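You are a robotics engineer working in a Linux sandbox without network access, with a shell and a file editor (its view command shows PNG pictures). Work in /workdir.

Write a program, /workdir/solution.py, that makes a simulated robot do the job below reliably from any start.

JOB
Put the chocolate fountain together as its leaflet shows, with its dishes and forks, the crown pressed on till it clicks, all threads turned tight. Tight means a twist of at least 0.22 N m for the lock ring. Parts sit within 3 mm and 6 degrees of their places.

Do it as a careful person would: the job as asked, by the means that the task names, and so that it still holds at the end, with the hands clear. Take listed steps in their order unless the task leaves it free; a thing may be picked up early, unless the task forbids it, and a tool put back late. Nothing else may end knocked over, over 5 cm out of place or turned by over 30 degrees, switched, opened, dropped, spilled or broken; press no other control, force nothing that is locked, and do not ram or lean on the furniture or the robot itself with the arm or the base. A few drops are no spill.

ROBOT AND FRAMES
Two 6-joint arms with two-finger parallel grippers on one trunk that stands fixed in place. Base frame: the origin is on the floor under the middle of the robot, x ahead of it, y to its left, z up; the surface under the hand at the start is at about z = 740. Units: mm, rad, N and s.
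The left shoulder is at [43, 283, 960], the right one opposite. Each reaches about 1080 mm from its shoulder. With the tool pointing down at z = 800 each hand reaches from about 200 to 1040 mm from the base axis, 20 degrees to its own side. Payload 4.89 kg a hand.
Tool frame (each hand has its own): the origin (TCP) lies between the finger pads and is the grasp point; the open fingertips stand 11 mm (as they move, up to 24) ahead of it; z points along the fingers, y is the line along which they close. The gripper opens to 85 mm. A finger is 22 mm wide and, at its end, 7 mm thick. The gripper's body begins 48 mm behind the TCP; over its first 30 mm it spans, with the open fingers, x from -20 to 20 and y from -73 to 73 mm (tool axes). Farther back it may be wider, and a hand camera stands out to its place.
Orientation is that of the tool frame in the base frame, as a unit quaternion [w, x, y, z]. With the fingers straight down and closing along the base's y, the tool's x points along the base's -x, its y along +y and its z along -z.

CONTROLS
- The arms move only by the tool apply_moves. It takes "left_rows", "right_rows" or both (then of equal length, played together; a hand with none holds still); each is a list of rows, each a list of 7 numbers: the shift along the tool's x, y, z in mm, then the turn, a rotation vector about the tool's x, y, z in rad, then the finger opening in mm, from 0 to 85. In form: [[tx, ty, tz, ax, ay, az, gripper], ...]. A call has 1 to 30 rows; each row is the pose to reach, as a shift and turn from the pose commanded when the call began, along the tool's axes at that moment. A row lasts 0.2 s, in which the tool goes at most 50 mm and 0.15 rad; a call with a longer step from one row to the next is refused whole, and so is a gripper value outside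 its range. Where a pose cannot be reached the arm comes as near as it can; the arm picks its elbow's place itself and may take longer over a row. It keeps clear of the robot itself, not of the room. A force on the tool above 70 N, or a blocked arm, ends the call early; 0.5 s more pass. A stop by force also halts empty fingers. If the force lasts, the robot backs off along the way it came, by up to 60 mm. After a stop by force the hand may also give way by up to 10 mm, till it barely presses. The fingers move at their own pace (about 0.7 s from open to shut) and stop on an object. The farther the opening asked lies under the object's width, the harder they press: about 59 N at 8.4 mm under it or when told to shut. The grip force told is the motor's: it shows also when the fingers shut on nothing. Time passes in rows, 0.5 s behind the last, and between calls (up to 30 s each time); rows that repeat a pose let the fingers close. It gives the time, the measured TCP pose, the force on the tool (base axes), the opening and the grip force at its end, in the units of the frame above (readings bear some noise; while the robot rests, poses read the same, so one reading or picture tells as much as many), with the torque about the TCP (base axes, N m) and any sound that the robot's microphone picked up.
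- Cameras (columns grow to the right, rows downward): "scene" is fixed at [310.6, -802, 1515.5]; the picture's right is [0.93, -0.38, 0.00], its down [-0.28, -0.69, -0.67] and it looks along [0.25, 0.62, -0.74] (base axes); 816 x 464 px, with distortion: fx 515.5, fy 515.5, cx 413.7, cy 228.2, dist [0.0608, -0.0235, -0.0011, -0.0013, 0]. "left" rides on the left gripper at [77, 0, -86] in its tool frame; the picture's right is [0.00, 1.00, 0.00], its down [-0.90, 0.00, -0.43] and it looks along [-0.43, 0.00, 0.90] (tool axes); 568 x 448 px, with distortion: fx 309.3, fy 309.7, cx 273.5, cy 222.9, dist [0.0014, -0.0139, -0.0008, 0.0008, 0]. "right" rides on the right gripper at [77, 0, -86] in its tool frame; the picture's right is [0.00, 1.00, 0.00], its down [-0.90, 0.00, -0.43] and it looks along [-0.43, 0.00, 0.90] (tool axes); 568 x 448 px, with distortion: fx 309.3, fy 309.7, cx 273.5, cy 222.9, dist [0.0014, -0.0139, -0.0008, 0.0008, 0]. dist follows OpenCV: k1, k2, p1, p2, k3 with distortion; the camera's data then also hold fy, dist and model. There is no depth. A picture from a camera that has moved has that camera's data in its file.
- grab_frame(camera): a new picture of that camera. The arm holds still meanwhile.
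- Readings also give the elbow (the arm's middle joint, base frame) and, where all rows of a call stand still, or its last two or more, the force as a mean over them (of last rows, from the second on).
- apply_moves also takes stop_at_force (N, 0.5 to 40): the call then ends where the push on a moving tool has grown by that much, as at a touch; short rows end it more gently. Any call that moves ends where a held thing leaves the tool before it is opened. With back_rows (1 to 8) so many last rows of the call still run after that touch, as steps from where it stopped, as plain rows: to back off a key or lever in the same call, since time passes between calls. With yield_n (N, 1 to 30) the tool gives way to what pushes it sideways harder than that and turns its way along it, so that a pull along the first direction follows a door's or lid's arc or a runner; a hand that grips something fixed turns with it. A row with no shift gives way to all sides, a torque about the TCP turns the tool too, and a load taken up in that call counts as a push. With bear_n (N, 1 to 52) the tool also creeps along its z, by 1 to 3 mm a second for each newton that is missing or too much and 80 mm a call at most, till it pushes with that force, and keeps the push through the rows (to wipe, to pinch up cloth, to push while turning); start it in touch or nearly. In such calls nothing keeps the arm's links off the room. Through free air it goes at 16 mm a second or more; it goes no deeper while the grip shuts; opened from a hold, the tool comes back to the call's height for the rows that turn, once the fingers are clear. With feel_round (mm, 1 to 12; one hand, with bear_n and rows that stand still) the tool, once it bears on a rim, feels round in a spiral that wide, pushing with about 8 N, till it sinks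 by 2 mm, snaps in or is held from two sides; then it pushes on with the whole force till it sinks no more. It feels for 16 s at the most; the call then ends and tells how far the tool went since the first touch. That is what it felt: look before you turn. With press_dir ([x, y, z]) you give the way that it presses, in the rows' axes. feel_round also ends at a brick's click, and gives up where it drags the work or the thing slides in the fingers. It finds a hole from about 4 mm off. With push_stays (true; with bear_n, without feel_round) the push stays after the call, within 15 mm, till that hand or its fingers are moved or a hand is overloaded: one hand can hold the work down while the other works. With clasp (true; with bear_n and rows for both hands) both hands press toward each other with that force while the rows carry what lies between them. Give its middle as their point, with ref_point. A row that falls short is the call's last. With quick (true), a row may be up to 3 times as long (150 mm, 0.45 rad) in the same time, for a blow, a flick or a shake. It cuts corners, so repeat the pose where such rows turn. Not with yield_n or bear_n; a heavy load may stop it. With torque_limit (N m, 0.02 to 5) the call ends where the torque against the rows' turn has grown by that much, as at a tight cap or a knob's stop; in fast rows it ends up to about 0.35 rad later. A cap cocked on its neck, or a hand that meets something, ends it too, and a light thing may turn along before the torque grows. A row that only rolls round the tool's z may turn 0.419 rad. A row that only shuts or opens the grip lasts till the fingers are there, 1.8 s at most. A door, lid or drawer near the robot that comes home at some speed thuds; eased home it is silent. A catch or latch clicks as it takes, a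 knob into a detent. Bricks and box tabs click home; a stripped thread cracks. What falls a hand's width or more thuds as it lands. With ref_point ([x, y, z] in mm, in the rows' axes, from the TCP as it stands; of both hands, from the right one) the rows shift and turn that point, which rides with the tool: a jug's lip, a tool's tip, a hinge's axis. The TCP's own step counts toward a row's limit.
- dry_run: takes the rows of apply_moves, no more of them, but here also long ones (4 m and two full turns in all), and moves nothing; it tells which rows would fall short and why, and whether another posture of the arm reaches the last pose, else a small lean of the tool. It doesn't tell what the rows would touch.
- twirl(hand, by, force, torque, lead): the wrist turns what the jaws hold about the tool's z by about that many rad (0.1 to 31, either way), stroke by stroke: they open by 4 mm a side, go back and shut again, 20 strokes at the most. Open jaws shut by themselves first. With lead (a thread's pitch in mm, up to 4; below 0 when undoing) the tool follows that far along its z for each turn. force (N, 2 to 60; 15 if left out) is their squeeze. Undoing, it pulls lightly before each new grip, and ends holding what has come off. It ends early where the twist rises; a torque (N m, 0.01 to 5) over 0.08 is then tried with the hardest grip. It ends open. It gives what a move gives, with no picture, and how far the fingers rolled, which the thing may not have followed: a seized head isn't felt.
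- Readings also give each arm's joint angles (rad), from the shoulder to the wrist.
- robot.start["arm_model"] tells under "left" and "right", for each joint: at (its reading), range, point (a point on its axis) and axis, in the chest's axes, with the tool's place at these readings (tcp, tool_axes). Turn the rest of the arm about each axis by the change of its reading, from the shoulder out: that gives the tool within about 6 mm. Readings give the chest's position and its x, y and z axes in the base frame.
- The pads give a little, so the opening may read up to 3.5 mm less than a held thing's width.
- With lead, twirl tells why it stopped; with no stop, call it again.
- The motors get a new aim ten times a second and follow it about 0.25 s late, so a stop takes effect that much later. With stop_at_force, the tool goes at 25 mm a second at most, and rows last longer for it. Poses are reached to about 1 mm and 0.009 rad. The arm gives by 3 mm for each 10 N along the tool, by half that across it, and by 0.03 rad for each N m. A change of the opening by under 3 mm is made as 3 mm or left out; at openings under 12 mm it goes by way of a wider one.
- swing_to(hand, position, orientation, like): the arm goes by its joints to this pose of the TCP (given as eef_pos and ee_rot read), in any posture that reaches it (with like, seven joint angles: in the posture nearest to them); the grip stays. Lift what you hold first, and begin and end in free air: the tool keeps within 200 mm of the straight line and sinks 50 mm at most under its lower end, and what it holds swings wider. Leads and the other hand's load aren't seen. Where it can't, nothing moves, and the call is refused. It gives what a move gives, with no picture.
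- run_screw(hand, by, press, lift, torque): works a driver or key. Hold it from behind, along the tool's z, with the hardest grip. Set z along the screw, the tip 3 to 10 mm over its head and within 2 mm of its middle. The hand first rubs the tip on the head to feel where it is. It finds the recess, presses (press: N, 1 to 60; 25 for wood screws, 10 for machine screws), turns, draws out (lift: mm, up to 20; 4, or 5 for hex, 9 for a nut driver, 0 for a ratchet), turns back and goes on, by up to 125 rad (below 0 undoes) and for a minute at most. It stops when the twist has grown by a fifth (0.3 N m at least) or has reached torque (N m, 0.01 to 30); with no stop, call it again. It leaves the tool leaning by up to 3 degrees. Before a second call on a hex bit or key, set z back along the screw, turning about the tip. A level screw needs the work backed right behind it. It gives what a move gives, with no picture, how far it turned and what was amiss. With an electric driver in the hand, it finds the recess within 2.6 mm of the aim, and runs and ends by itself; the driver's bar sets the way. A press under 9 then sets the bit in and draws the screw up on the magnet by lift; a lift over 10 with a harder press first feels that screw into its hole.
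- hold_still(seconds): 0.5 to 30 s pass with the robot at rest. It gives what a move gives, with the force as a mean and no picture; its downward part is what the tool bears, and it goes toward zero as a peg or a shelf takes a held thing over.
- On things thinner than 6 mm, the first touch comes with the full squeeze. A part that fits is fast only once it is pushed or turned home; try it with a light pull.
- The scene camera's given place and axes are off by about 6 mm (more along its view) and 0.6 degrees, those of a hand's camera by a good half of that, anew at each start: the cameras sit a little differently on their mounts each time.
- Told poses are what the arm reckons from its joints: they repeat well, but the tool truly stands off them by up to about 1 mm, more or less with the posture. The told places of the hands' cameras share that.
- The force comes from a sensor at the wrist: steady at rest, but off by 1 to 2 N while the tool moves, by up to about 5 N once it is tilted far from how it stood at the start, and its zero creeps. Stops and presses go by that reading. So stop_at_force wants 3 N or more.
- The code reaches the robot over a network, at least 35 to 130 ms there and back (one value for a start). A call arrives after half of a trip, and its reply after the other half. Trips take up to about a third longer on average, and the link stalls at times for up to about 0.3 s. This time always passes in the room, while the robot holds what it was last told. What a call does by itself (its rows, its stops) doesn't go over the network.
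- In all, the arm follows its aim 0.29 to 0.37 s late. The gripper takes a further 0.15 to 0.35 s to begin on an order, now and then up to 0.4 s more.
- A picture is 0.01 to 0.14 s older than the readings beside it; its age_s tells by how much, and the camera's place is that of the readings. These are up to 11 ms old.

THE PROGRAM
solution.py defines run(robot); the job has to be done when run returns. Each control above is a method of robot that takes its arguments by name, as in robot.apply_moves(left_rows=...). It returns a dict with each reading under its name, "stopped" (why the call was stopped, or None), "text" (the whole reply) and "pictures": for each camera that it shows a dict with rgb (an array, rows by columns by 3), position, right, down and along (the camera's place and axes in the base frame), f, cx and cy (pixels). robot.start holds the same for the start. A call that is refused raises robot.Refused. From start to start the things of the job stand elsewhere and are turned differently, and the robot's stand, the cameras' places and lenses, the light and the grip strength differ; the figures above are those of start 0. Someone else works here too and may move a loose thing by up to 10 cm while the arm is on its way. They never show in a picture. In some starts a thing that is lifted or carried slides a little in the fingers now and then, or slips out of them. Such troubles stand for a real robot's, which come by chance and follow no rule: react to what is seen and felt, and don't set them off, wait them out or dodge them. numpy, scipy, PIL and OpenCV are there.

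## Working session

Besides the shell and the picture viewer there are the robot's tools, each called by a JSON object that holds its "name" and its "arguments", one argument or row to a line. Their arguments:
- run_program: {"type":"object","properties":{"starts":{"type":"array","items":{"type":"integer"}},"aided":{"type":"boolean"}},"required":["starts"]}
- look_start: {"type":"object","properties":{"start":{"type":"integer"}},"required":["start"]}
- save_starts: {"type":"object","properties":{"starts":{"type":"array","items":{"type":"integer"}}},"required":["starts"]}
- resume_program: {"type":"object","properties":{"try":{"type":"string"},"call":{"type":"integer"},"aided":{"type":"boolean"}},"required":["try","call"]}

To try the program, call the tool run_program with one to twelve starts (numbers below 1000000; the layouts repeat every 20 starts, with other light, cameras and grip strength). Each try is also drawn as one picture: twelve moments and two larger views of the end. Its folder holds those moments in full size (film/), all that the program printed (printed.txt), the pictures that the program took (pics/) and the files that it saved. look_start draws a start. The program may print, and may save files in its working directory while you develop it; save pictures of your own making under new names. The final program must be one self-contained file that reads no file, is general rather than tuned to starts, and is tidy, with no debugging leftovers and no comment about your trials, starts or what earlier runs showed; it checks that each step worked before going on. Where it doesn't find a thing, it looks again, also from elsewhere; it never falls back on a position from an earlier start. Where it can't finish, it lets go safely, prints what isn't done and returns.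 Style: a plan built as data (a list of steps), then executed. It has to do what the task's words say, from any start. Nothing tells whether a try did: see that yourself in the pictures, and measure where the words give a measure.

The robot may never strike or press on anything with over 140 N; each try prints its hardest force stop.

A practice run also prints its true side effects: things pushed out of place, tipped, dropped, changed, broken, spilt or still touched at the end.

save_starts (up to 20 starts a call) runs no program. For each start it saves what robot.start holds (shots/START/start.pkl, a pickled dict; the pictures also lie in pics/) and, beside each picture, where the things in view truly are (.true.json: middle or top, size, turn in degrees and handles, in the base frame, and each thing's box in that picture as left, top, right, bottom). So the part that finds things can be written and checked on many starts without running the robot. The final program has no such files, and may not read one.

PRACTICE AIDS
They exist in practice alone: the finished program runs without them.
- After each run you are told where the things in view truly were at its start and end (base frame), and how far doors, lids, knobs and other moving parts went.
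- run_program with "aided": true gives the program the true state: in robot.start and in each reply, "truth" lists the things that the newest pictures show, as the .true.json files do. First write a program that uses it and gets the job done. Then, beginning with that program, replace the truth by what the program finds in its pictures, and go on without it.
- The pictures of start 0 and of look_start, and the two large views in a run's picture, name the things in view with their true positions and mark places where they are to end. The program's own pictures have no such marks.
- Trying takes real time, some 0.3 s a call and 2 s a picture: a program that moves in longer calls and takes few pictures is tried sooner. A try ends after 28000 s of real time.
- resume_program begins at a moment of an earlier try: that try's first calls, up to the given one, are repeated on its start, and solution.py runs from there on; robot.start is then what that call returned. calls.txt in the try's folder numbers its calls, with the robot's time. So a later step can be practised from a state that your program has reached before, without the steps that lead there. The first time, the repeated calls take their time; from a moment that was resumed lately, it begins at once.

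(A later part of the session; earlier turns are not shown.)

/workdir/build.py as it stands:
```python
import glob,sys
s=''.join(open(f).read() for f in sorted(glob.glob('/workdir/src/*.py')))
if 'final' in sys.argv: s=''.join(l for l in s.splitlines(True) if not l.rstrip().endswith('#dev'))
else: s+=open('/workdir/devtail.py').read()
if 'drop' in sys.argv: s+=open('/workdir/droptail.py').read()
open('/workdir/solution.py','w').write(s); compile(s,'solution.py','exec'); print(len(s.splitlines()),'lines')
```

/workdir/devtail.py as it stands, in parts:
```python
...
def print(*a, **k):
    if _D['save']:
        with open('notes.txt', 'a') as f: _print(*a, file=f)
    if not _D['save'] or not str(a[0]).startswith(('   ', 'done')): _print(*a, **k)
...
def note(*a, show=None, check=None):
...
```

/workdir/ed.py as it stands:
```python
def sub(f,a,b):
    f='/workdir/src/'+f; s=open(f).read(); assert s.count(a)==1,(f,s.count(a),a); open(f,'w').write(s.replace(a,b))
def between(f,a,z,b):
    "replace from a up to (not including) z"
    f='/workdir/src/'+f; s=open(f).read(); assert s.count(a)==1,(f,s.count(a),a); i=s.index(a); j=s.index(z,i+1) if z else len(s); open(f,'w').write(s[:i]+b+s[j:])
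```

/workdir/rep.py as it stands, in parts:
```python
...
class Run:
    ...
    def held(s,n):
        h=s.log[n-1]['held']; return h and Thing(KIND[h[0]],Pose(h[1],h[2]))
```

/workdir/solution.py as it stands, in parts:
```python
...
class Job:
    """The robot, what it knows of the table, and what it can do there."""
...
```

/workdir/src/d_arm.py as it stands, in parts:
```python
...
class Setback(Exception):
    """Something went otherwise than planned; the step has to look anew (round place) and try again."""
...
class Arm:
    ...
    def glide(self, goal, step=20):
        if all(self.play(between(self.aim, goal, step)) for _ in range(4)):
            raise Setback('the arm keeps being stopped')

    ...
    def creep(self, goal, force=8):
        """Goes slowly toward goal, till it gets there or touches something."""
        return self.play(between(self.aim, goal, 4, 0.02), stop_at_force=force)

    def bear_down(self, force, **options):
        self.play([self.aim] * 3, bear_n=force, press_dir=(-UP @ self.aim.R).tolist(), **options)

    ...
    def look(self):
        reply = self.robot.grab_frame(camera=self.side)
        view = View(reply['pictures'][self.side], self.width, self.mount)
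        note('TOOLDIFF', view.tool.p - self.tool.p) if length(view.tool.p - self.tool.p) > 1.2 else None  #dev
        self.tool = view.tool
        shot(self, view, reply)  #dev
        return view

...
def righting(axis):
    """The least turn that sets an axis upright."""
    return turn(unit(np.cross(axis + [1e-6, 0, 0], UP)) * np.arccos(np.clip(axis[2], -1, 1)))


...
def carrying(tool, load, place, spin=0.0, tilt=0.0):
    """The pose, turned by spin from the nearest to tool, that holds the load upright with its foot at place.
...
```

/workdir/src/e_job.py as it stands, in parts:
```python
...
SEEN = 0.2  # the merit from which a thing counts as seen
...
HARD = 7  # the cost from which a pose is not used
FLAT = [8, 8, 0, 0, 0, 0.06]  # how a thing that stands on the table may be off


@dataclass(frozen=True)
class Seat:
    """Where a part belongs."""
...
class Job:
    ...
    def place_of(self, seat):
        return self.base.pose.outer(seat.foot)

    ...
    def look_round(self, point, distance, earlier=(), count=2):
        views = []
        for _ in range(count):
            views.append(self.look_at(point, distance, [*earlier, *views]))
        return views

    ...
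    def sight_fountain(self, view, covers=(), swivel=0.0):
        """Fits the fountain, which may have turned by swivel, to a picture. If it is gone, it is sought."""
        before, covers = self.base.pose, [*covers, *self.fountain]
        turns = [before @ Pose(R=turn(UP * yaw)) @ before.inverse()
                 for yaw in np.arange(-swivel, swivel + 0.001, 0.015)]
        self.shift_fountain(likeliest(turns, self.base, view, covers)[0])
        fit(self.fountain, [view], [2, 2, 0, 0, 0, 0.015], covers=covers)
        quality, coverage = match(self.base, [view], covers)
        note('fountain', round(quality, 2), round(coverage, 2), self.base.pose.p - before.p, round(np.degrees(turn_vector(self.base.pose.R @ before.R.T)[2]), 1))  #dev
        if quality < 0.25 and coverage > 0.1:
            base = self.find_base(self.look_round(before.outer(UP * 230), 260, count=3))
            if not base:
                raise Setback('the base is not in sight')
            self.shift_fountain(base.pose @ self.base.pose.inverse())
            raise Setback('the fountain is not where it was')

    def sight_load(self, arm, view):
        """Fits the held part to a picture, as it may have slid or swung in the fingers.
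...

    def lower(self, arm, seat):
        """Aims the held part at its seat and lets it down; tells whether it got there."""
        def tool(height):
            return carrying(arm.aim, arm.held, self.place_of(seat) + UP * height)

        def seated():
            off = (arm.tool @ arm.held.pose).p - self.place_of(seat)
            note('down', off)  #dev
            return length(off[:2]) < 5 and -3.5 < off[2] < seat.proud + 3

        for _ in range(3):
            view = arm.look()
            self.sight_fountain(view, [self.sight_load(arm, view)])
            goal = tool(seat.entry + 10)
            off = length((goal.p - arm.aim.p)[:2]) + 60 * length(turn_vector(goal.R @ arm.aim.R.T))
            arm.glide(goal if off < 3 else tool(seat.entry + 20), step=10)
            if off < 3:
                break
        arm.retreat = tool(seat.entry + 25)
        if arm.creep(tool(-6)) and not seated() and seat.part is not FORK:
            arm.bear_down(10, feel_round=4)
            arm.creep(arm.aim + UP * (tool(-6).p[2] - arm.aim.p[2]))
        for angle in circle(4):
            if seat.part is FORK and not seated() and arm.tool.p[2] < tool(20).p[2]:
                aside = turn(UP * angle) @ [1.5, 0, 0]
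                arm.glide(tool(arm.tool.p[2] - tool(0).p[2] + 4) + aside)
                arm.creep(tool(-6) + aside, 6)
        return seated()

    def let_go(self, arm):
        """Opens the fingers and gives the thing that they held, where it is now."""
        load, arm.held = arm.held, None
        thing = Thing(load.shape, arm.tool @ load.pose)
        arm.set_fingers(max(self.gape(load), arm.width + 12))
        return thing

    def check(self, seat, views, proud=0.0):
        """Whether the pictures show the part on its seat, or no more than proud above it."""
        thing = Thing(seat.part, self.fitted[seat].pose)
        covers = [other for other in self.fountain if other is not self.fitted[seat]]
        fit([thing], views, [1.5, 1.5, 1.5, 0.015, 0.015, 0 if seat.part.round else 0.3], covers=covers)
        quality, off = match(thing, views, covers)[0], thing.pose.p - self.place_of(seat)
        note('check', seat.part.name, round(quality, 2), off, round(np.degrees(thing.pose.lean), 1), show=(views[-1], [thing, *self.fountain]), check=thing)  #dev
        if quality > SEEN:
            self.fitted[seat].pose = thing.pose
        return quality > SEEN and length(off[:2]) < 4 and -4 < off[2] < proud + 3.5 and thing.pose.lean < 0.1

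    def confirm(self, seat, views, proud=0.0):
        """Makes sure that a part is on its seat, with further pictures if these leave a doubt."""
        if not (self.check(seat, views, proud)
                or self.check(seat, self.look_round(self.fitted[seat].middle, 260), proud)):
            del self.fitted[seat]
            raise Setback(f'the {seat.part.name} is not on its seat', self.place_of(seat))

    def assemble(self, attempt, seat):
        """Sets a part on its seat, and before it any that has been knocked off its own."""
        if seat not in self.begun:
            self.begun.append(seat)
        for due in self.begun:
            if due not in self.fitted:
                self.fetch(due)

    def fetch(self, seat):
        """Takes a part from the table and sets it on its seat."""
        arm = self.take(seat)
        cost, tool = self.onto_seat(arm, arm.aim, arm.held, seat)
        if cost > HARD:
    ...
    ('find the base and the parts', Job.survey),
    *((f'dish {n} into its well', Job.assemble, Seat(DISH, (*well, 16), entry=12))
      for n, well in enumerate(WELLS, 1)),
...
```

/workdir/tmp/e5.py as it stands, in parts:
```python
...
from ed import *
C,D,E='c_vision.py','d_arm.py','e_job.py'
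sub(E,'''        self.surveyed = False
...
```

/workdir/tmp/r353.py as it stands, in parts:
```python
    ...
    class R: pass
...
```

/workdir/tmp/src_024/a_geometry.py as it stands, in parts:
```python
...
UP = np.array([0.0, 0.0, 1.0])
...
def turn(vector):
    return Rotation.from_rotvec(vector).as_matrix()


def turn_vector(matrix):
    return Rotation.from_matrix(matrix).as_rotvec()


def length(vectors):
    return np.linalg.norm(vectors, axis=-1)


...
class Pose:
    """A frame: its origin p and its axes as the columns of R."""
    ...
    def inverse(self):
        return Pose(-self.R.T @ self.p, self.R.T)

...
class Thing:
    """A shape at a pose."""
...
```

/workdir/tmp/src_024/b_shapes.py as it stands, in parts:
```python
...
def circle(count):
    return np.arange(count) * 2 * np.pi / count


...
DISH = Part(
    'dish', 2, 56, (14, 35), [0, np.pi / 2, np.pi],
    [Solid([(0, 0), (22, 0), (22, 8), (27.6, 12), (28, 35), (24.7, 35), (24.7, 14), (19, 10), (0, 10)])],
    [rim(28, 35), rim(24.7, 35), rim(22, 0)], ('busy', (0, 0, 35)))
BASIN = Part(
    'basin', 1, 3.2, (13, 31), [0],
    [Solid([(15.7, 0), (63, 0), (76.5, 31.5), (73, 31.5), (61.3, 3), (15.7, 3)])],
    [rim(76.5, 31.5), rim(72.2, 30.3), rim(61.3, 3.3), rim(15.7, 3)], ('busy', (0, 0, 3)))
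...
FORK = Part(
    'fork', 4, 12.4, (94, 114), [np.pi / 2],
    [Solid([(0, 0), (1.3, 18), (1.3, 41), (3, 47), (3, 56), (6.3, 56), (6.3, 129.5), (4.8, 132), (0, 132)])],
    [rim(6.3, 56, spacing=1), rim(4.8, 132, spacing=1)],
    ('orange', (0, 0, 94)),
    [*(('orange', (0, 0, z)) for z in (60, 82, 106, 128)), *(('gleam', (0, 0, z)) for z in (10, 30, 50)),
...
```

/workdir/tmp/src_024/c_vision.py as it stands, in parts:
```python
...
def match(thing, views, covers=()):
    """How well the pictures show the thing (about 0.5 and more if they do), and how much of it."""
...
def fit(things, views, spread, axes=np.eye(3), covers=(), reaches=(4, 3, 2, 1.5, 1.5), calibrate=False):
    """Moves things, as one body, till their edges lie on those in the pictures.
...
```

```bash
cd /workdir; python3 - <<'E'
from ed import *
sub('e_job.py',"""        turns = [before @ Pose(R=turn(UP * yaw)) @ before.inverse()
                 for yaw in np.arange(-swivel, swivel + 0.001, 0.015)]
""","""        turns = [Pose(before.p, turn(UP * yaw)) @ Pose(-before.p) for yaw in np.arange(-swivel, swivel + 0.001, 0.015)]
""")
between('e_job.py',"    def lower(self, arm, seat):","    def let_go(self, arm):",'''    def lower(self, arm, seat):
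        """Aims the held part at its seat and lets it down; tells whether it got there."""
        def tool(height):
            return carrying(arm.aim, arm.held, self.place_of(seat) + UP * height)

        def seated(aside=0):
            off = (arm.tool @ arm.held.pose).p - self.place_of(seat) - aside
            note('down', off, aside)  #dev
            return length(off[:2]) < 5 and -3.5 < off[2] < seat.proud + 3

        for _ in range(3):
            view = arm.look()
            self.sight_fountain(view, [self.sight_load(arm, view)])
            goal = tool(seat.entry + 10)
            off = length((goal.p - arm.aim.p)[:2]) + 60 * length(turn_vector(goal.R @ arm.aim.R.T))
            arm.glide(goal if off < 3 else tool(seat.entry + 20), step=10)
            if off < 3:
                break
        arm.retreat = tool(seat.entry + 25)
        if not arm.creep(tool(-6)) or seated():
            return seated()
        if seat.part is FORK:
            return seated(self.grope(arm, tool(0)))
        arm.bear_down(10, feel_round=4)
        arm.creep(arm.aim + UP * (tool(-6).p[2] - arm.aim.p[2]))
        return seated()

    @staticmethod
    def grope(arm, home):
        """Feels for the hole of a fork that has stuck above the pose home; gives how far aside it was found.

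        The tip is tried along the line of sight, where the pictures tell least; the ferrule all round.
        """
        def height():
            return arm.tool.p[2] - home.p[2]

        def try_at(aside):
            arm.glide(home + aside + UP * (height() + 4))
            arm.creep(home + aside - UP * 6, 6)
            note('grope', aside, round(height(), 1))  #dev
            return aside

        found = np.zeros(3)
        for step in (3, -3, 5.5, -5.5):
            if height() > 45:
                found = try_at(np.cross(home.R[:, 1], UP) * step)
        for angle in circle(4):
            if 3 < height() < 20:
                try_at(found + turn(UP * angle) @ [1.5, 0, 0])
        arm.retreat += found
        return found

''')
between('e_job.py',"    def check(self, seat, views, proud=0.0):","    def assemble(self",'''    def check(self, seat, views, proud=0.0):
        """Whether the pictures show the part on its seat, or no more than proud above it.

        The part is sought where the fingers left it and where it belongs, as it may have settled.
        """
        thing, place = self.fitted[seat], self.place_of(seat)
        covers = [other for other in self.fountain if other is not thing]
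        height = np.clip(thing.pose.p[2] - place[2], 0, proud)
        found = []
        for pose in (thing.pose, Pose(place + UP * height, righting(thing.pose.axis) @ thing.pose.R)):
            guess = Thing(seat.part, pose)
            fit([guess], views, [1.5, 1.5, 1.5, 0.015, 0.015, 0 if seat.part.round else 0.3], covers=covers)
            found.append((match(guess, views, covers)[0], guess.pose))
        quality, pose = max(found, key=lambda entry: entry[0])
        if quality > SEEN:
            thing.pose = pose
        off = pose.p - place
        note('check', seat.part.name, [round(f[0], 2) for f in found], off, round(np.degrees(pose.lean), 1), show=(views[-1], [thing, *covers]), check=thing)  #dev
        return quality > SEEN and length(off[:2]) < 4 and -4 < off[2] < proud + 3.5 and pose.lean < 0.1

    def confirm(self, seat, views, proud=0.0):
        """Makes sure that a part is on its seat, with further pictures if these leave a doubt."""
        if not self.check(seat, views, proud):
            views = self.look_round(self.fitted[seat].middle, 260)
            fit(self.fountain, views, NUDGED)
            if not self.check(seat, views, proud):
                del self.fitted[seat]
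                raise Setback(f'the {seat.part.name} is not on its seat', self.place_of(seat))

''')
sub('e_job.py',"fit(self.fountain, [view], [2, 2, 0, 0, 0, 0.015], covers=covers)","fit(self.fountain, [view], NUDGED, covers=covers)")
sub('e_job.py',"""FLAT = [8, 8, 0, 0, 0, 0.06]  # how a thing that stands on the table may be off
""","""FLAT = [8, 8, 0, 0, 0, 0.06]  # how a thing that stands on the table may be off
NUDGED = [2, 2, 0, 0, 0, 0.015]  # how the fountain may be off since it was last sighted
""")
sub('e_job.py',"Seat(DISH, (*well, 16), entry=12)","Seat(DISH, (*well, 16), entry=75)")
E
python3 build.py; cd tmp; cat >> r353.py <<'E'
    print('--- from bad in-hand estimates')
    for vv in ([v2],vs):
      for off,tilt in (([3.6,-1.7,1.2],[0,.07,0]),([4.5,-2,1.2],[.05,.05,0]),([-4,2,1.2],[.05,-.05,0]),([4,-2,2],[-.05,-.05,0])):
        job.fitted[seat]=Thing(BASIN,Pose(job.place_of(seat)+off,turn(tilt))); print(off,job.check(seat,vv))
E
../py r353.py | sed -n '/---/,$p'
```

```text
1891 lines
--- from bad in-hand estimates
    check basin [0.32, 0.46] [ 0.4 -0.5 -0.7] 0.1
[3.6, -1.7, 1.2] True
    check basin [0.31, 0.46] [ 0.4 -0.5 -0.7] 0.1
[4.5, -2, 1.2] True
    check basin [0.26, 0.46] [ 0.4 -0.5 -0.7] 0.1
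[-4, 2, 1.2] True
    check basin [0.27, 0.46] [ 0.4 -0.5 -0.7] 0.1
[4, -2, 2] True
    check basin [0.28, 0.38] [-0.3 -0.5 -0.2] 0.5
[3.6, -1.7, 1.2] True
    check basin [0.24, 0.38] [-0.3 -0.5 -0.2] 0.5
[4.5, -2, 1.2] True
    check basin [0.32, 0.38] [-0.3 -0.5 -0.2] 0.5
[-4, 2, 1.2] True
    check basin [0.29, 0.38] [-0.3 -0.5 -0.2] 0.5
[4, -2, 2] True
```

```bash
cd /workdir; cat > forktail.py <<'E'

# test harness: mis-aims forks
_sight_load = Job.sight_load
def _biased(self, arm, view):
    load = arm.held
    if load.shape is FORK and hasattr(load, 'bias'): load.pose = load.pose - load.bias
    thing = _sight_load(self, arm, view)
    if load.shape is FORK:
        k = (4, -4, 5.5, -3)[sum(t.shape is FORK for t in self.fitted.values())]
        load.bias = view.tool.R.T @ np.cross(view.tool.R[:, 1], UP) * k
        load.pose = load.pose + load.bias
        note('BIAS', k)
    return thing
Job.sight_load = _biased
E
python3 build.py; cat forktail.py >> solution.py
```

```text
1891 lines
```

{"name": "run_program", "arguments": {
  "starts": [351,353,357],
  "aided": true
}}

```text
start 351: the program ran to its end; ended at 798 s after 335 calls; force stops 0; side effects: fountain fork2 is still touched; picture: runs/029_start351/film.png
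truly, at the start (base frame, mm): fountain base middle [601.0, -105.0, 794.0], turned -178.0 degrees; dip dish middle [750.0, -604.0, 757.0], turned 176.0 degrees; dip dish middle [474.0, -341.0, 757.0], turned -161.0 degrees; steel basin middle [604.0, 137.0, 756.0], turned -110.0 degrees; plastic auger middle [800.0, 17.0, 797.0], turned -104.0 degrees; steel tower middle [803.0, -128.0, 806.0], turned -119.0 degrees; large tier middle [803.0, 156.0, 757.0], turned 109.0 degrees; medium tier middle [801.0, -270.0, 756.0], turned -84.0 degrees; small tier middle [548.0, -548.0, 755.0], turned 140.0 degrees; dipping fork middle [547.0, -320.0, 746.0], turned 178.0 degrees; dipping fork middle [615.0, -327.0, 746.0], turned -175.0 degrees; dipping fork middle [661.0, -330.0, 746.0], turned -179.0 degrees; dipping fork middle [720.0, -340.0, 746.0], turned 177.0 degrees; lock ring middle [768.0, -475.0, 747.0], turned -17.0 degrees; fountain crown middle [865.0, -471.0, 752.0], turned -33.0 degrees; candle cup middle [578.0, 283.0, 753.0], turned 0.0 degrees
truly, at the end (base frame, mm): fountain base middle [600.0, -105.0, 794.0], turned -178.0 degrees; dip dish middle [514.0, -39.0, 773.0], turned 176.0 degrees; steel basin middle [600.0, -104.0, 818.0], turned -105.0 degrees; steel tower middle [600.0, -106.0, 885.0], turned -119.0 degrees; large tier middle [600.0, -105.0, 858.0], turned 111.0 degrees; medium tier middle [600.0, -106.0, 889.0], turned -53.0 degrees; small tier middle [600.0, -106.0, 918.0], turned -176.0 degrees; dipping fork middle [696.0, -182.0, 834.0], turned 42.0 degrees; dipping fork middle [416.0, -185.0, 781.0], turned -89.0 degrees; dipping fork middle [490.0, -184.0, 834.0], turned -16.0 degrees; dipping fork middle [695.0, -140.0,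 834.0], turned -110.0 degrees; lock ring middle [600.0, -105.0, 812.0], turned 5.0 degrees; fountain crown middle [600.0, -106.0, 953.0], turned -33.0 degrees
  the fork is not on its seat
  the arm fell short of its goal
Stopped: row 1 steps farther than a row can; nothing moved. Not done: fork 4 into its holder; all looked over

start 353: the program ran to its end; ended at 1209 s after 578 calls; force stops 0; side effects: none; picture: runs/029_start353/film.png
truly, at the start (base frame, mm): fountain base middle [484.0, 77.0, 794.0], turned -16.0 degrees; dip dish middle [740.0, 13.0, 757.0], turned -174.0 degrees; dip dish middle [482.0, -369.0, 757.0], turned -72.0 degrees; steel basin middle [547.0, 313.0, 756.0], turned -89.0 degrees; plastic auger middle [678.0, 272.0, 797.0], turned -66.0 degrees; steel tower middle [671.0, 337.0, 806.0], turned -17.0 degrees; large tier middle [884.0, 292.0, 757.0], turned -7.0 degrees; medium tier middle [718.0, -179.0, 756.0], turned -177.0 degrees; small tier middle [719.0, -424.0, 755.0], turned -100.0 degrees; dipping fork middle [415.0, -153.0, 746.0], turned -173.0 degrees; dipping fork middle [539.0, -197.0, 746.0], turned -180.0 degrees; dipping fork middle [576.0, -161.0, 746.0], turned -173.0 degrees; dipping fork middle [620.0, -169.0, 746.0], turned -174.0 degrees; lock ring middle [616.0, -285.0, 747.0], turned -155.0 degrees; fountain crown middle [767.0, -319.0, 752.0], turned -26.0 degrees; short red candle middle [546.0, 466.0, 771.0], turned -90.0 degrees
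truly, at the end (base frame, mm): fountain base middle [483.0, 77.0, 794.0], turned -16.0 degrees; dip dish middle [544.0, -12.0, 773.0], turned -99.0 degrees; dip dish middle [384.0, 34.0, 773.0], turned -41.0 degrees; steel basin middle [484.0, 78.0, 818.0], turned -75.0 degrees; plastic auger middle [483.0, 77.0, 891.0], turned -65.0 degrees; steel tower middle [483.0, 77.0, 885.0], turned -16.0 degrees; large tier middle [482.0, 77.0, 858.0], turned -7.0 degrees; medium tier middle [483.0, 77.0, 889.0], turned -177.0 degrees; small tier middle [483.0, 77.0, 918.0], turned -100.0 degrees; dipping fork middle [403.0, 139.0, 834.0], turned 50.0 degrees; dipping fork middle [415.0, 180.0, 834.0], turned 45.0 degrees; dipping fork middle [584.0, 87.0, 834.0], turned 126.0 degrees; dipping fork middle [596.0, 128.0, 834.0], turned -55.0 degrees; lock ring middle [483.0, 77.0, 812.0], turned -168.0 degrees; fountain crown middle [483.0, 77.0, 953.0], turned -26.0 degrees
  the basin is not where it was
  the fork does not go onto its seat
  the fork does not go onto its seat
  the fork does not go onto its seat
  the fork does not go onto its seat
  the fork does not go onto its seat
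  the fork does not go onto its seat

start 357: the program ran to its end; ended at 1366 s after 680 calls; force stops 0; side effects: none; picture: runs/029_start357/film.png
truly, at the start (base frame, mm): fountain base middle [457.0, 12.0, 794.0], turned -96.0 degrees; dip dish middle [610.0, -479.0, 757.0], turned 155.0 degrees; dip dish middle [435.0, -376.0, 757.0], turned -105.0 degrees; steel basin middle [603.0, 278.0, 756.0], turned -101.0 degrees; plastic auger middle [655.0, 86.0, 797.0], turned -70.0 degrees; steel tower middle [716.0, -51.0, 806.0], turned 177.0 degrees; large tier middle [848.0, 262.0, 757.0], turned -17.0 degrees; medium tier middle [738.0, -182.0, 756.0], turned -91.0 degrees; small tier middle [690.0, -293.0, 755.0], turned -98.0 degrees; dipping fork middle [391.0, -209.0, 746.0], turned 160.0 degrees; dipping fork middle [462.0, -221.0, 746.0], turned 178.0 degrees; dipping fork middle [498.0, -222.0, 746.0], turned -179.0 degrees; dipping fork middle [577.0, -254.0, 746.0], turned 168.0 degrees; lock ring middle [823.0, -377.0, 747.0], turned 42.0 degrees; fountain crown middle [766.0, -463.0, 752.0], turned -102.0 degrees; short red candle middle [546.0, 416.0, 771.0], turned -90.0 degrees
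truly, at the end (base frame, mm): fountain base middle [457.0, 11.0, 794.0], turned -96.0 degrees; dip dish middle [398.0, 101.0, 773.0], turned 125.0 degrees; dip dish middle [380.0, -64.0, 773.0], turned -60.0 degrees; steel basin middle [456.0, 11.0, 818.0], turned -100.0 degrees; plastic auger middle [456.0, 12.0, 891.0], turned -70.0 degrees; steel tower middle [456.0, 12.0, 885.0], turned 178.0 degrees; large tier middle [456.0, 12.0, 858.0], turned -46.0 degrees; medium tier middle [456.0, 12.0, 889.0], turned -91.0 degrees; small tier middle [456.0, 12.0, 918.0], turned -99.0 degrees; dipping fork middle [391.0, -209.0, 746.0], turned 160.0 degrees; dipping fork middle [505.0, 101.0, 834.0], turned -64.0 degrees; dipping fork middle [590.0, -251.0, 746.0], turned -167.0 degrees; dipping fork middle [546.0, 97.0, 834.0], turned -58.0 degrees; fountain crown middle [456.0, 12.0, 953.0], turned -101.0 degrees
  the fork does not go onto its seat
  the fork does not go onto its seat
  the fork does not go onto its seat
  the fork does not go onto its seat
  the fork does not go onto its seat
  the fork does not go onto its seat
  the fork does not go onto its seat
  the fork does not go onto its seat
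  the fork does not go onto its seat
  the fork does not go onto its seat
Stopped: the fork does not go onto its seat. Not done: fork 3 into its holder; fork 4 into its holder; all looked over
```

```bash
cd /workdir; for d in runs/029*; do echo $d; grep -E "check (dish|basin)|fountain" $d/notes.txt | head -6 | cut -c1-150; sed -n '/done: crown pressed/,/done: fork 4/p' $d/notes.txt | grep -E "BIAS|grope|check|^  the|down" | uniq | cut -c1-150; done
```

```text
runs/029_start351
    fountain 0.57 0.47 [ 0.1 -0.2 -0. ] 0.1
    check dish [0.62, 0.61] [ 0.1  0.5 -0.3] 0.6 | err [-1.1  0.8  0.2] tilt 0 0.6 #23
    fountain 0.62 0.49 [-0.4  1.1  0. ] -0.0
    check dish [0.72, 0.72] [ 0.3 -0.6 -0.4] 0.4 | err [-0.2  1.2  0.1] tilt 0 0.4 #27
    fountain 0.55 0.28 [ 1.6 -1.8  0. ] -0.1
    fountain 0.53 0.29 [-0.1 -0.3  0. ] -0.0
    BIAS 4
    down [ 0.5  0.5 55.4] 0
    grope [ 2.2  2.  -0. ] 55.7
    grope [-2.2 -2.   0. ] 55.4
    grope [ 4.1  3.7 -0. ] -0.5
    down [-0.6  0.2 -0.5] [ 4.1  3.7 -0. ]
    check fork [0.32, 0.52] [ 0.8  0.9 -0.4] 0.5 | err [-0.5  0.4 -0.4] tilt 0 0.5 #69
    BIAS -4
    down [ 0.2 -0.4 55.4] 0
    grope [-1.  -2.8  0. ] 55.4
    grope [ 1.   2.8 -0. ] -0.5
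    down [-0.2 -0.1 -0.5] [ 1.   2.8 -0. ]
    check fork [0.4, 0.47] [-0.9 -1.3 -0.5] 0.4 | err [-0.2 -0.2 -0.5] tilt 0 0.4 #74
    BIAS 5.5
    down [ 0.3  0.6 55.6] 0
    grope [ 2.9 -0.6  0. ] 55.6
    grope [-2.9  0.6 -0. ] 55.6
    grope [ 5.4 -1.1  0. ] 55.5
    grope [-5.4  1.1 -0. ] -0.2
    down [-0.2  0.1 -0.2] [-5.4  1.1 -0. ]
    check fork [0.22, 0.2] [-5.9  1.7 -1.6] 0.5 | err [ 9.2 -0.3 -1.6] tilt 2 0.5 #79
    check fork [0.09, 0.13] [-1.8  1.7 -1.4] 0.3 | err [10.7 -0.6 -1.6] tilt 2 0.5 #81
  the fork is not on its seat
    BIAS 5.5
    down [ 0.   0.4 55.9] 0
    grope [ 2.9 -0.8  0. ] 55.6
    grope [-2.9  0.8 -0. ] 55.3
    grope [ 5.3 -1.4  0. ] 55.4
    grope [-5.3  1.4 -0. ] -0.3
    down [-0.1 -0.1 -0.3] [-5.3  1.4 -0. ]
    check fork [0.17, 0.2] [0.1 1.  1.6] 0.5 | err [16.9 -2.1  1.6] tilt 2 0.5 #93
  the arm fell short of its goal
    put down 0.27 [689.1 190.7 766.2] [ 1.  -0.8 -0. ] 1.57
runs/029_start353
    fountain 0.64 0.52 [-0.3 -0.1  0. ] -0.1
    check dish [0.72, 0.72] [ 0.4  0.  -0.6] 0.5 | err [-0.4  0.3 -0.1] tilt 0 0.5 #20
    fountain 0.53 0.35 [0.1 0.2 0. ] -0.1
    check dish [0.73, 0.73] [-0.3 -0.1 -0.2] 0.5 | err [-0.4  0.   0.3] tilt 0 0.5 #24
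    fountain 0.6 0.44 [-0.7  0.5  0. ] -0.0
    check basin [0.41, 0.41] [ 0.5  0.5 -0. ] 0.3 | err [-0.9 -0.2 -0.3] tilt 0 0.3 #31
    BIAS 4
    down [ 0.4  0.6 55.9] 0
    grope [ 1.9  2.3 -0. ] 55.6
    grope [-1.9 -2.3  0. ] 55.6
    grope [ 3.5  4.2 -0. ] 55.3
    grope [-3.5 -4.2  0. ] 55.3
    down [ 1.3 -0.2 55.4] [-3.5 -4.2  0. ]
    BIAS 4
    down [-0.1  0.2 55.5] 0
    grope [ 1.9  2.3 -0. ] 55.4
    grope [-1.9 -2.3  0. ] 55.1
    grope [ 3.5  4.2 -0. ] 55.0
    grope [-3.5 -4.2  0. ] 55.2
    down [ 0.2  0.6 55.3] [-3.5 -4.2  0. ]
  the fork does not go onto its seat
    put down 0.27 [ 609.4 -412.3  769.7] [-2.3 -0.8 -0. ] 1.57
    BIAS 4
    down [ 0.3  0.9 55.8] 0
    grope [ 2.2  2.1 -0. ] 55.3
    grope [-2.2 -2.1  0. ] 55.6
    grope [ 4.   3.8 -0. ] 55.1
    grope [-4.  -3.8  0. ] 55.3
    down [-0.  -0.2 55.4] [-4.  -3.8  0. ]
    BIAS 4
    down [ 0.1  0.8 55.4] 0
    grope [ 2.2  2.1 -0. ] 55.4
    grope [-2.2 -2.1  0. ] 55.3
    grope [ 4.   3.8 -0. ] 55.0
    grope [-4.  -3.8  0. ] 54.9
    down [-0.6  1.  55. ] [-4.  -3.8  0. ]
  the fork does not go onto its seat
    put down 0.07 [ 476.8 -371.2  769.7] [-1.3 -0.8 -0. ] 1.57
    BIAS 4
    down [ 0.1  0.7 55.7] 0
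    grope [ 2.2  2.1 -0. ] 55.6
    grope [-2.2 -2.1  0. ] 55.6
    grope [ 4.   3.8 -0. ] 55.3
    grope [-4.  -3.8  0. ] 55.3
    down [-0.1  0.1 55.3] [-4.  -3.8  0. ]
    BIAS 4
    down [ 0.2  0.6 55.5] 0
    grope [ 2.2  2.1 -0. ] 55.4
    grope [-2.2 -2.1  0. ] 55.0
    grope [ 4.   3.8 -0. ] 55.1
    grope [-4.  -3.8  0. ] 54.8
    down [ 0.3 -0.1 54.9] [-4.  -3.8  0. ]
  the fork does not go onto its seat
    put down 0.08 [ 477.4 -371.7  769.3] [-1.3 -0.8 -0. ] 1.57
    BIAS 4
    down [-0.3  1.1 55.8] 0
    grope [ 2.2  2.1 -0. ] 55.4
    grope [-2.2 -2.1  0. ] 55.5
    grope [ 4.   3.8 -0. ] 55.4
    grope [-4.  -3.8  0. ] 55.5
    down [-0.8  0.4 55.4] [-4.  -3.8  0. ]
    BIAS 4
    down [ 1.3  0.1 55.5] 0
    grope [ 2.2  2.1 -0. ] 55.3
    grope [-2.2 -2.1  0. ] 55.2
    grope [ 4.   3.8 -0. ] 55.0
    grope [-4.  -3.8  0. ] 54.9
    down [ 0.3  0.2 54.9] [-4.  -3.8  0. ]
  the fork does not go onto its seat
    put down 0.07 [ 477.3 -372.2  769.6] [-1.3 -0.8 -0. ] 1.57
    BIAS 4
    down [ 0.7  1.1 55.8] 0
    grope [ 2.2  2.1 -0. ] 55.5
    grope [-2.2 -2.1  0. ] 55.6
    grope [ 3.9  3.8 -0. ] 55.4
    grope [-3.9 -3.8  0. ] 55.4
    down [-0.2 -0.3 55.4] [-3.9 -3.8  0. ]
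    BIAS 4
    down [ 0.9  0.8 55.5] 0
    grope [ 2.2  2.1 -0. ] 55.3
    grope [-2.2 -2.1  0. ] 55.4
    grope [ 3.9  3.8 -0. ] 54.8
    grope [-3.9 -3.8  0. ] 55.1
    down [ 0.4  0.4 55. ] [-3.9 -3.8  0. ]
  the fork does not go onto its seat
    put down 0.06 [ 477.3 -371.8  769.9] [-1.3 -0.8 -0. ] 1.57
    BIAS 4
    down [ 0.5  1.2 55.8] 0
    grope [ 2.1  2.1 -0. ] 55.7
    grope [-2.1 -2.1  0. ] 55.5
    grope [ 3.9  3.9 -0. ] 55.3
    grope [-3.9 -3.9  0. ] 55.4
    down [ 0.6  0.3 55.4] [-3.9 -3.9  0. ]
    BIAS 4
    down [ 0.6  1.2 55.4] 0
    grope [ 2.1  2.1 -0. ] 55.0
    grope [-2.1 -2.1  0. ] 55.1
    grope [ 3.9  3.9 -0. ] 54.9
    grope [-3.9 -3.9  0. ] 54.9
    down [ 0.6 -0.2 54.8] [-3.9 -3.9  0. ]
  the fork does not go onto its seat
    put down 0.08 [ 477.6 -371.8  769.4] [-1.3 -0.8 -0. ] 1.57
    BIAS 4
    down [ 0.3  0.7 55.8] 0
    grope [ 2.1  2.1 -0. ] 55.4
    grope [-2.1 -2.1  0. ] 55.7
    grope [ 3.9  3.9 -0. ] -0.4
    down [ 1.2 -0.2 -0.3] [ 3.9  3.9 -0. ]
    check fork [0.34, 0.61] [ 1.1  0.3 -0.6] 0.4 | err [ 0.5 -0.4 -0.6] tilt 0 0.4 #116
    BIAS -4
    down [ 1.2  0.6 55.9] 0
    grope [ 1.9  2.3 -0. ] 55.8
    grope [-1.9 -2.3  0. ] -0.4
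    down [ 0.3  0.3 -0.4] [-1.9 -2.3  0. ]
    check fork [0.54, 0.59] [ 0.8  0.7 -0.5] 0.4 | err [ 0.3  0.2 -0.5] tilt 0 0.4 #121
    BIAS 5.5
    down [ 1.1  0.8 55.4] 0
    grope [ 1.7 -2.5  0. ] 55.6
    grope [-1.7  2.5 -0. ] 55.6
    grope [ 3.1 -4.5  0. ] 55.3
    grope [-3.1  4.5 -0. ] 55.7
    down [ 0.4  0.5 55.7] [-3.1  4.5 -0. ]
    BIAS 5.5
    down [ 0.   0.4 55.6] 0
    grope [ 1.7 -2.5  0. ] 55.6
    grope [-1.7  2.5 -0. ] 55.6
    grope [ 3.1 -4.5  0. ] -0.6
    down [ 0.7 -0.2 -0.5] [ 3.1 -4.5  0. ]
    check fork [0.34, 0.58] [ 0.2 -0.3 -0.6] 0.4 | err [-0.7 -0.7 -0.6] tilt 0 0.4 #128
    BIAS -3
    down [ 0.8  0.8 -0.2] 0
    check fork [0.59, 0.59] [-0.3  0.8 -0.3] 0.3 | err [-0.1  0.6 -0.3] tilt 0 0.3 #132
runs/029_start357
    fountain 0.52 0.37 [-0.3 -0.5  0. ] 0.0
    check dish [0.72, 0.72] [ 0.7 -0.4 -0.4] 0.4 | err [ 0.3 -0.6  0.1] tilt 0 0.4 #20
    fountain 0.5 0.34 [0.4 0.6 0. ] 0.0
    check dish [0.73, 0.72] [ 0.4  0.  -0.3] 0.3 | err [-0.2  0.2  0.2] tilt 0 0.3 #24
    fountain 0.61 0.25 [-1.2  0.3 -0. ] 0.1
    check basin [0.49, 0.49] [ 0.1 -0.7 -0.3] 0.1 | err [ 0.   0.1 -0.6] tilt 0 0.1 #28
    BIAS 4
    down [-0.3 -0.1 56.2] 0
    grope [ 1.6 -2.6  0. ] 0.1
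    down [ 0.2 -0.3  0.1] [ 1.6 -2.6  0. ]
    check fork [0.57, 0.57] [ 0.7 -0.  -0.3] 0.3 | err [ 0.9 -0.7 -0.3] tilt 0 0.3 #64
    BIAS -4
    down [ 0.   0.4 56.4] 0
    grope [ 1.3 -2.7  0. ] 56.2
    grope [-1.3  2.7 -0. ] 0.2
    down [-0.2 -0.   0.3] [-1.3  2.7 -0. ]
    check fork [0.51, 0.55] [ 0.6 -0.6 -0.3] 0.2 | err [ 0.3 -0.7 -0.3] tilt 0 0.2 #69
    BIAS 5.5
    down [ 0.5 -0.6 55.9] 0
    grope [ 2.9  0.7 -0. ] 56.0
    grope [-2.9 -0.7  0. ] 55.9
    grope [ 5.3  1.4 -0. ] 55.9
    grope [-5.3 -1.4  0. ] 55.9
    down [-0.6  0.7 55.8] [-5.3 -1.4  0. ]
    BIAS 5.5
    down [-0.  -0.1 55.9] 0
    grope [ 2.9  0.8 -0. ] 55.9
    grope [-2.9 -0.8  0. ] 55.8
    grope [ 5.3  1.4 -0. ] 55.9
    grope [-5.3 -1.4  0. ] 55.8
    down [ 0.1  0.6 55.8] [-5.3 -1.4  0. ]
  the fork does not go onto its seat
    put down 0.05 [ 602.6 -296.1  772.3] [-1.3 -0.8 -0. ] 1.57
    BIAS 5.5
    down [ 0.6  0.5 56.2] 0
    grope [ 2.9  0.7 -0. ] 56.0
    grope [-2.9 -0.7  0. ] 55.8
    grope [ 5.3  1.4 -0. ] 56.1
    grope [-5.3 -1.4  0. ] 55.9
    down [ 0.4  0.1 55.8] [-5.3 -1.4  0. ]
    BIAS 5.5
    down [ 0.5 -0.  56.1] 0
    grope [ 2.9  0.7 -0. ] 55.9
    grope [-2.9 -0.7  0. ] 55.6
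    grope [ 5.3  1.4 -0. ] 55.5
    grope [-5.3 -1.4  0. ] 55.3
    down [-0.  -1.  55.3] [-5.3 -1.4  0. ]
  the fork does not go onto its seat
    put down 0.05 [ 602.3 -295.8  771.5] [-1.3 -0.8 -0. ] 1.57
    BIAS 5.5
    down [ 0.1  0.1 56. ] 0
    grope [ 2.9  0.7 -0. ] 56.1
    grope [-2.9 -0.7  0. ] 56.0
    grope [ 5.3  1.3 -0. ] 55.6
    grope [-5.3 -1.3  0. ] 56.0
    down [-0.2  0.4 56. ] [-5.3 -1.3  0. ]
    BIAS 5.5
    down [ 0.3 -0.5 56.1] 0
    grope [ 2.9  0.7 -0. ] 55.8
    grope [-2.9 -0.7  0. ] 55.9
    grope [ 5.3  1.3 -0. ] 55.7
    grope [-5.3 -1.3  0. ] 55.4
    down [ 0.4  0.2 55.5] [-5.3 -1.3  0. ]
  the fork does not go onto its seat
    put down 0.05 [ 602.  -296.1  771.9] [-1.3 -0.8  0. ] 1.57
    BIAS 5.5
    down [ 0.8  0.1 56.3] 0
    grope [ 2.9  0.7 -0. ] 56.2
    grope [-2.9 -0.7  0. ] 55.9
    grope [ 5.3  1.4 -0. ] 56.0
    grope [-5.3 -1.4  0. ] 55.8
    down [ 0.7 -0.4 55.9] [-5.3 -1.4  0. ]
    BIAS 5.5
    down [ 0.1  0.1 55.8] 0
    grope [ 2.9  0.7 -0. ] 55.9
    grope [-2.9 -0.7  0. ] 56.0
    grope [ 5.3  1.4 -0. ] 56.0
    grope [-5.3 -1.4  0. ] 55.9
    down [ 0.2  0.2 55.9] [-5.3 -1.4  0. ]
  the fork does not go onto its seat
    put down 0.05 [ 602.2 -296.4  771.1] [-1.3 -0.8 -0. ] 1.57
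    BIAS 5.5
    down [ 0.2 -0.2 56.1] 0
    grope [ 2.9  0.7 -0. ] 55.9
    grope [-2.9 -0.7  0. ] 56.0
    grope [ 5.3  1.3 -0. ] 55.8
    grope [-5.3 -1.3  0. ] 55.7
    down [-0.1  0.4 55.6] [-5.3 -1.3  0. ]
    BIAS 5.5
    down [-0.7 -0.1 56.1] 0
    grope [ 2.9  0.7 -0. ] 56.2
    grope [-2.9 -0.7  0. ] 56.0
    grope [ 5.3  1.3 -0. ] 55.7
    grope [-5.3 -1.3  0. ] 55.8
    down [ 0.4 -0.1 55.9] [-5.3 -1.3  0. ]
  the fork does not go onto its seat
    put down 0.05 [ 601.7 -296.2  772.4] [-1.3 -0.8 -0. ] 1.57
    BIAS 5.5
    down [ 0.2  0.2 56.2] 0
    grope [ 2.9  0.7 -0. ] 56.0
    grope [-2.9 -0.7  0. ] 56.1
    grope [ 5.3  1.3 -0. ] 55.8
    grope [-5.3 -1.3  0. ] 55.7
    down [ 0.3 -0.2 55.8] [-5.3 -1.3  0. ]
    BIAS 5.5
    down [-0.4  0.5 56. ] 0
    grope [ 2.9  0.7 -0. ] 55.9
    grope [-2.9 -0.7  0. ] 55.7
    grope [ 5.3  1.3 -0. ] 55.5
    grope [-5.3 -1.3  0. ] 55.7
    down [-0.7 -0.4 55.7] [-5.3 -1.3  0. ]
  the fork does not go onto its seat
    put down 0.05 [ 601.7 -296.5  771.5] [-1.3 -0.8  0. ] 1.57
    BIAS 5.5
    down [ 0.4 -0.4 56.1] 0
    grope [ 2.9  0.7 -0. ] 55.8
    grope [-2.9 -0.7  0. ] 56.1
    grope [ 5.3  1.3 -0. ] 55.9
    grope [-5.3 -1.3  0. ] 55.8
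    down [-0.2  0.4 55.7] [-5.3 -1.3  0. ]
    BIAS 5.5
    down [ 0.5  0.1 56. ] 0
    grope [ 2.9  0.7 -0. ] 55.7
    grope [-2.9 -0.7  0. ] 55.9
    grope [ 5.3  1.3 -0. ] 55.8
    grope [-5.3 -1.3  0. ] 55.6
    down [-0.2  0.1 55.6] [-5.3 -1.3  0. ]
  the fork does not go onto its seat
    put down 0.05 [ 601.7 -296.6  771.7] [-1.3 -0.8  0. ] 1.57
    BIAS 5.5
    down [ 0.5 -0.  56.2] 0
    grope [ 2.9  0.7 -0. ] 56.2
    grope [-2.9 -0.7  0. ] 56.0
    grope [ 5.3  1.3 -0. ] 55.8
    grope [-5.3 -1.3  0. ] 55.9
    down [-0.4 -0.2 55.9] [-5.3 -1.3  0. ]
    BIAS 5.5
    down [ 0.6 -0.1 56.1] 0
    grope [ 2.9  0.7 -0. ] 55.7
    grope [-2.9 -0.7  0. ] 55.7
    grope [ 5.3  1.3 -0. ] 55.7
    grope [-5.3 -1.3  0. ] 55.6
    down [-0.1  0.4 55.5] [-5.3 -1.3  0. ]
  the fork does not go onto its seat
    put down 0.05 [ 601.7 -296.9  771.4] [-1.3 -0.8 -0. ] 1.57
    BIAS 5.5
    down [ 0.7 -0.8 56.1] 0
    grope [ 2.9  0.7 -0. ] 56.0
    grope [-2.9 -0.7  0. ] 56.2
    grope [ 5.4  1.3 -0. ] 56.0
    grope [-5.4 -1.3  0. ] 55.9
    down [ 0.5 -0.1 55.9] [-5.4 -1.3  0. ]
    BIAS 5.5
    down [ 0.   0.3 56.1] 0
    grope [ 2.9  0.7 -0. ] 56.1
    grope [-2.9 -0.7  0. ] 55.6
    grope [ 5.4  1.3 -0. ] 55.5
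    grope [-5.4 -1.3  0. ] 55.4
    down [-0.3  0.2 55.4] [-5.4 -1.3  0. ]
  the fork does not go onto its seat
    put down 0.05 [ 601.7 -296.2  771.7] [-1.3 -0.8 -0. ] 1.57
    BIAS 5.5
    down [ 0.3  0.  56.1] 0
    grope [ 2.9  0.7 -0. ] 56.1
    grope [-2.9 -0.7  0. ] 56.0
    grope [ 5.4  1.2 -0. ] 56.0
    grope [-5.4 -1.2  0. ] 55.9
    down [ 0.2 -0.4 55.8] [-5.4 -1.2  0. ]
    BIAS 5.5
    down [ 0.1 -0.1 56.2] 0
    grope [ 2.9  0.7 -0. ] 55.9
    grope [-2.9 -0.7  0. ] 55.6
    grope [ 5.4  1.2 -0. ] 55.8
    grope [-5.4 -1.2  0. ] 55.6
    down [ 0.5  0.  55.6] [-5.4 -1.2  0. ]
  the fork does not go onto its seat
    put down 0.05 [ 601.2 -296.6  771.6] [-1.3 -0.8  0. ] 1.57
```

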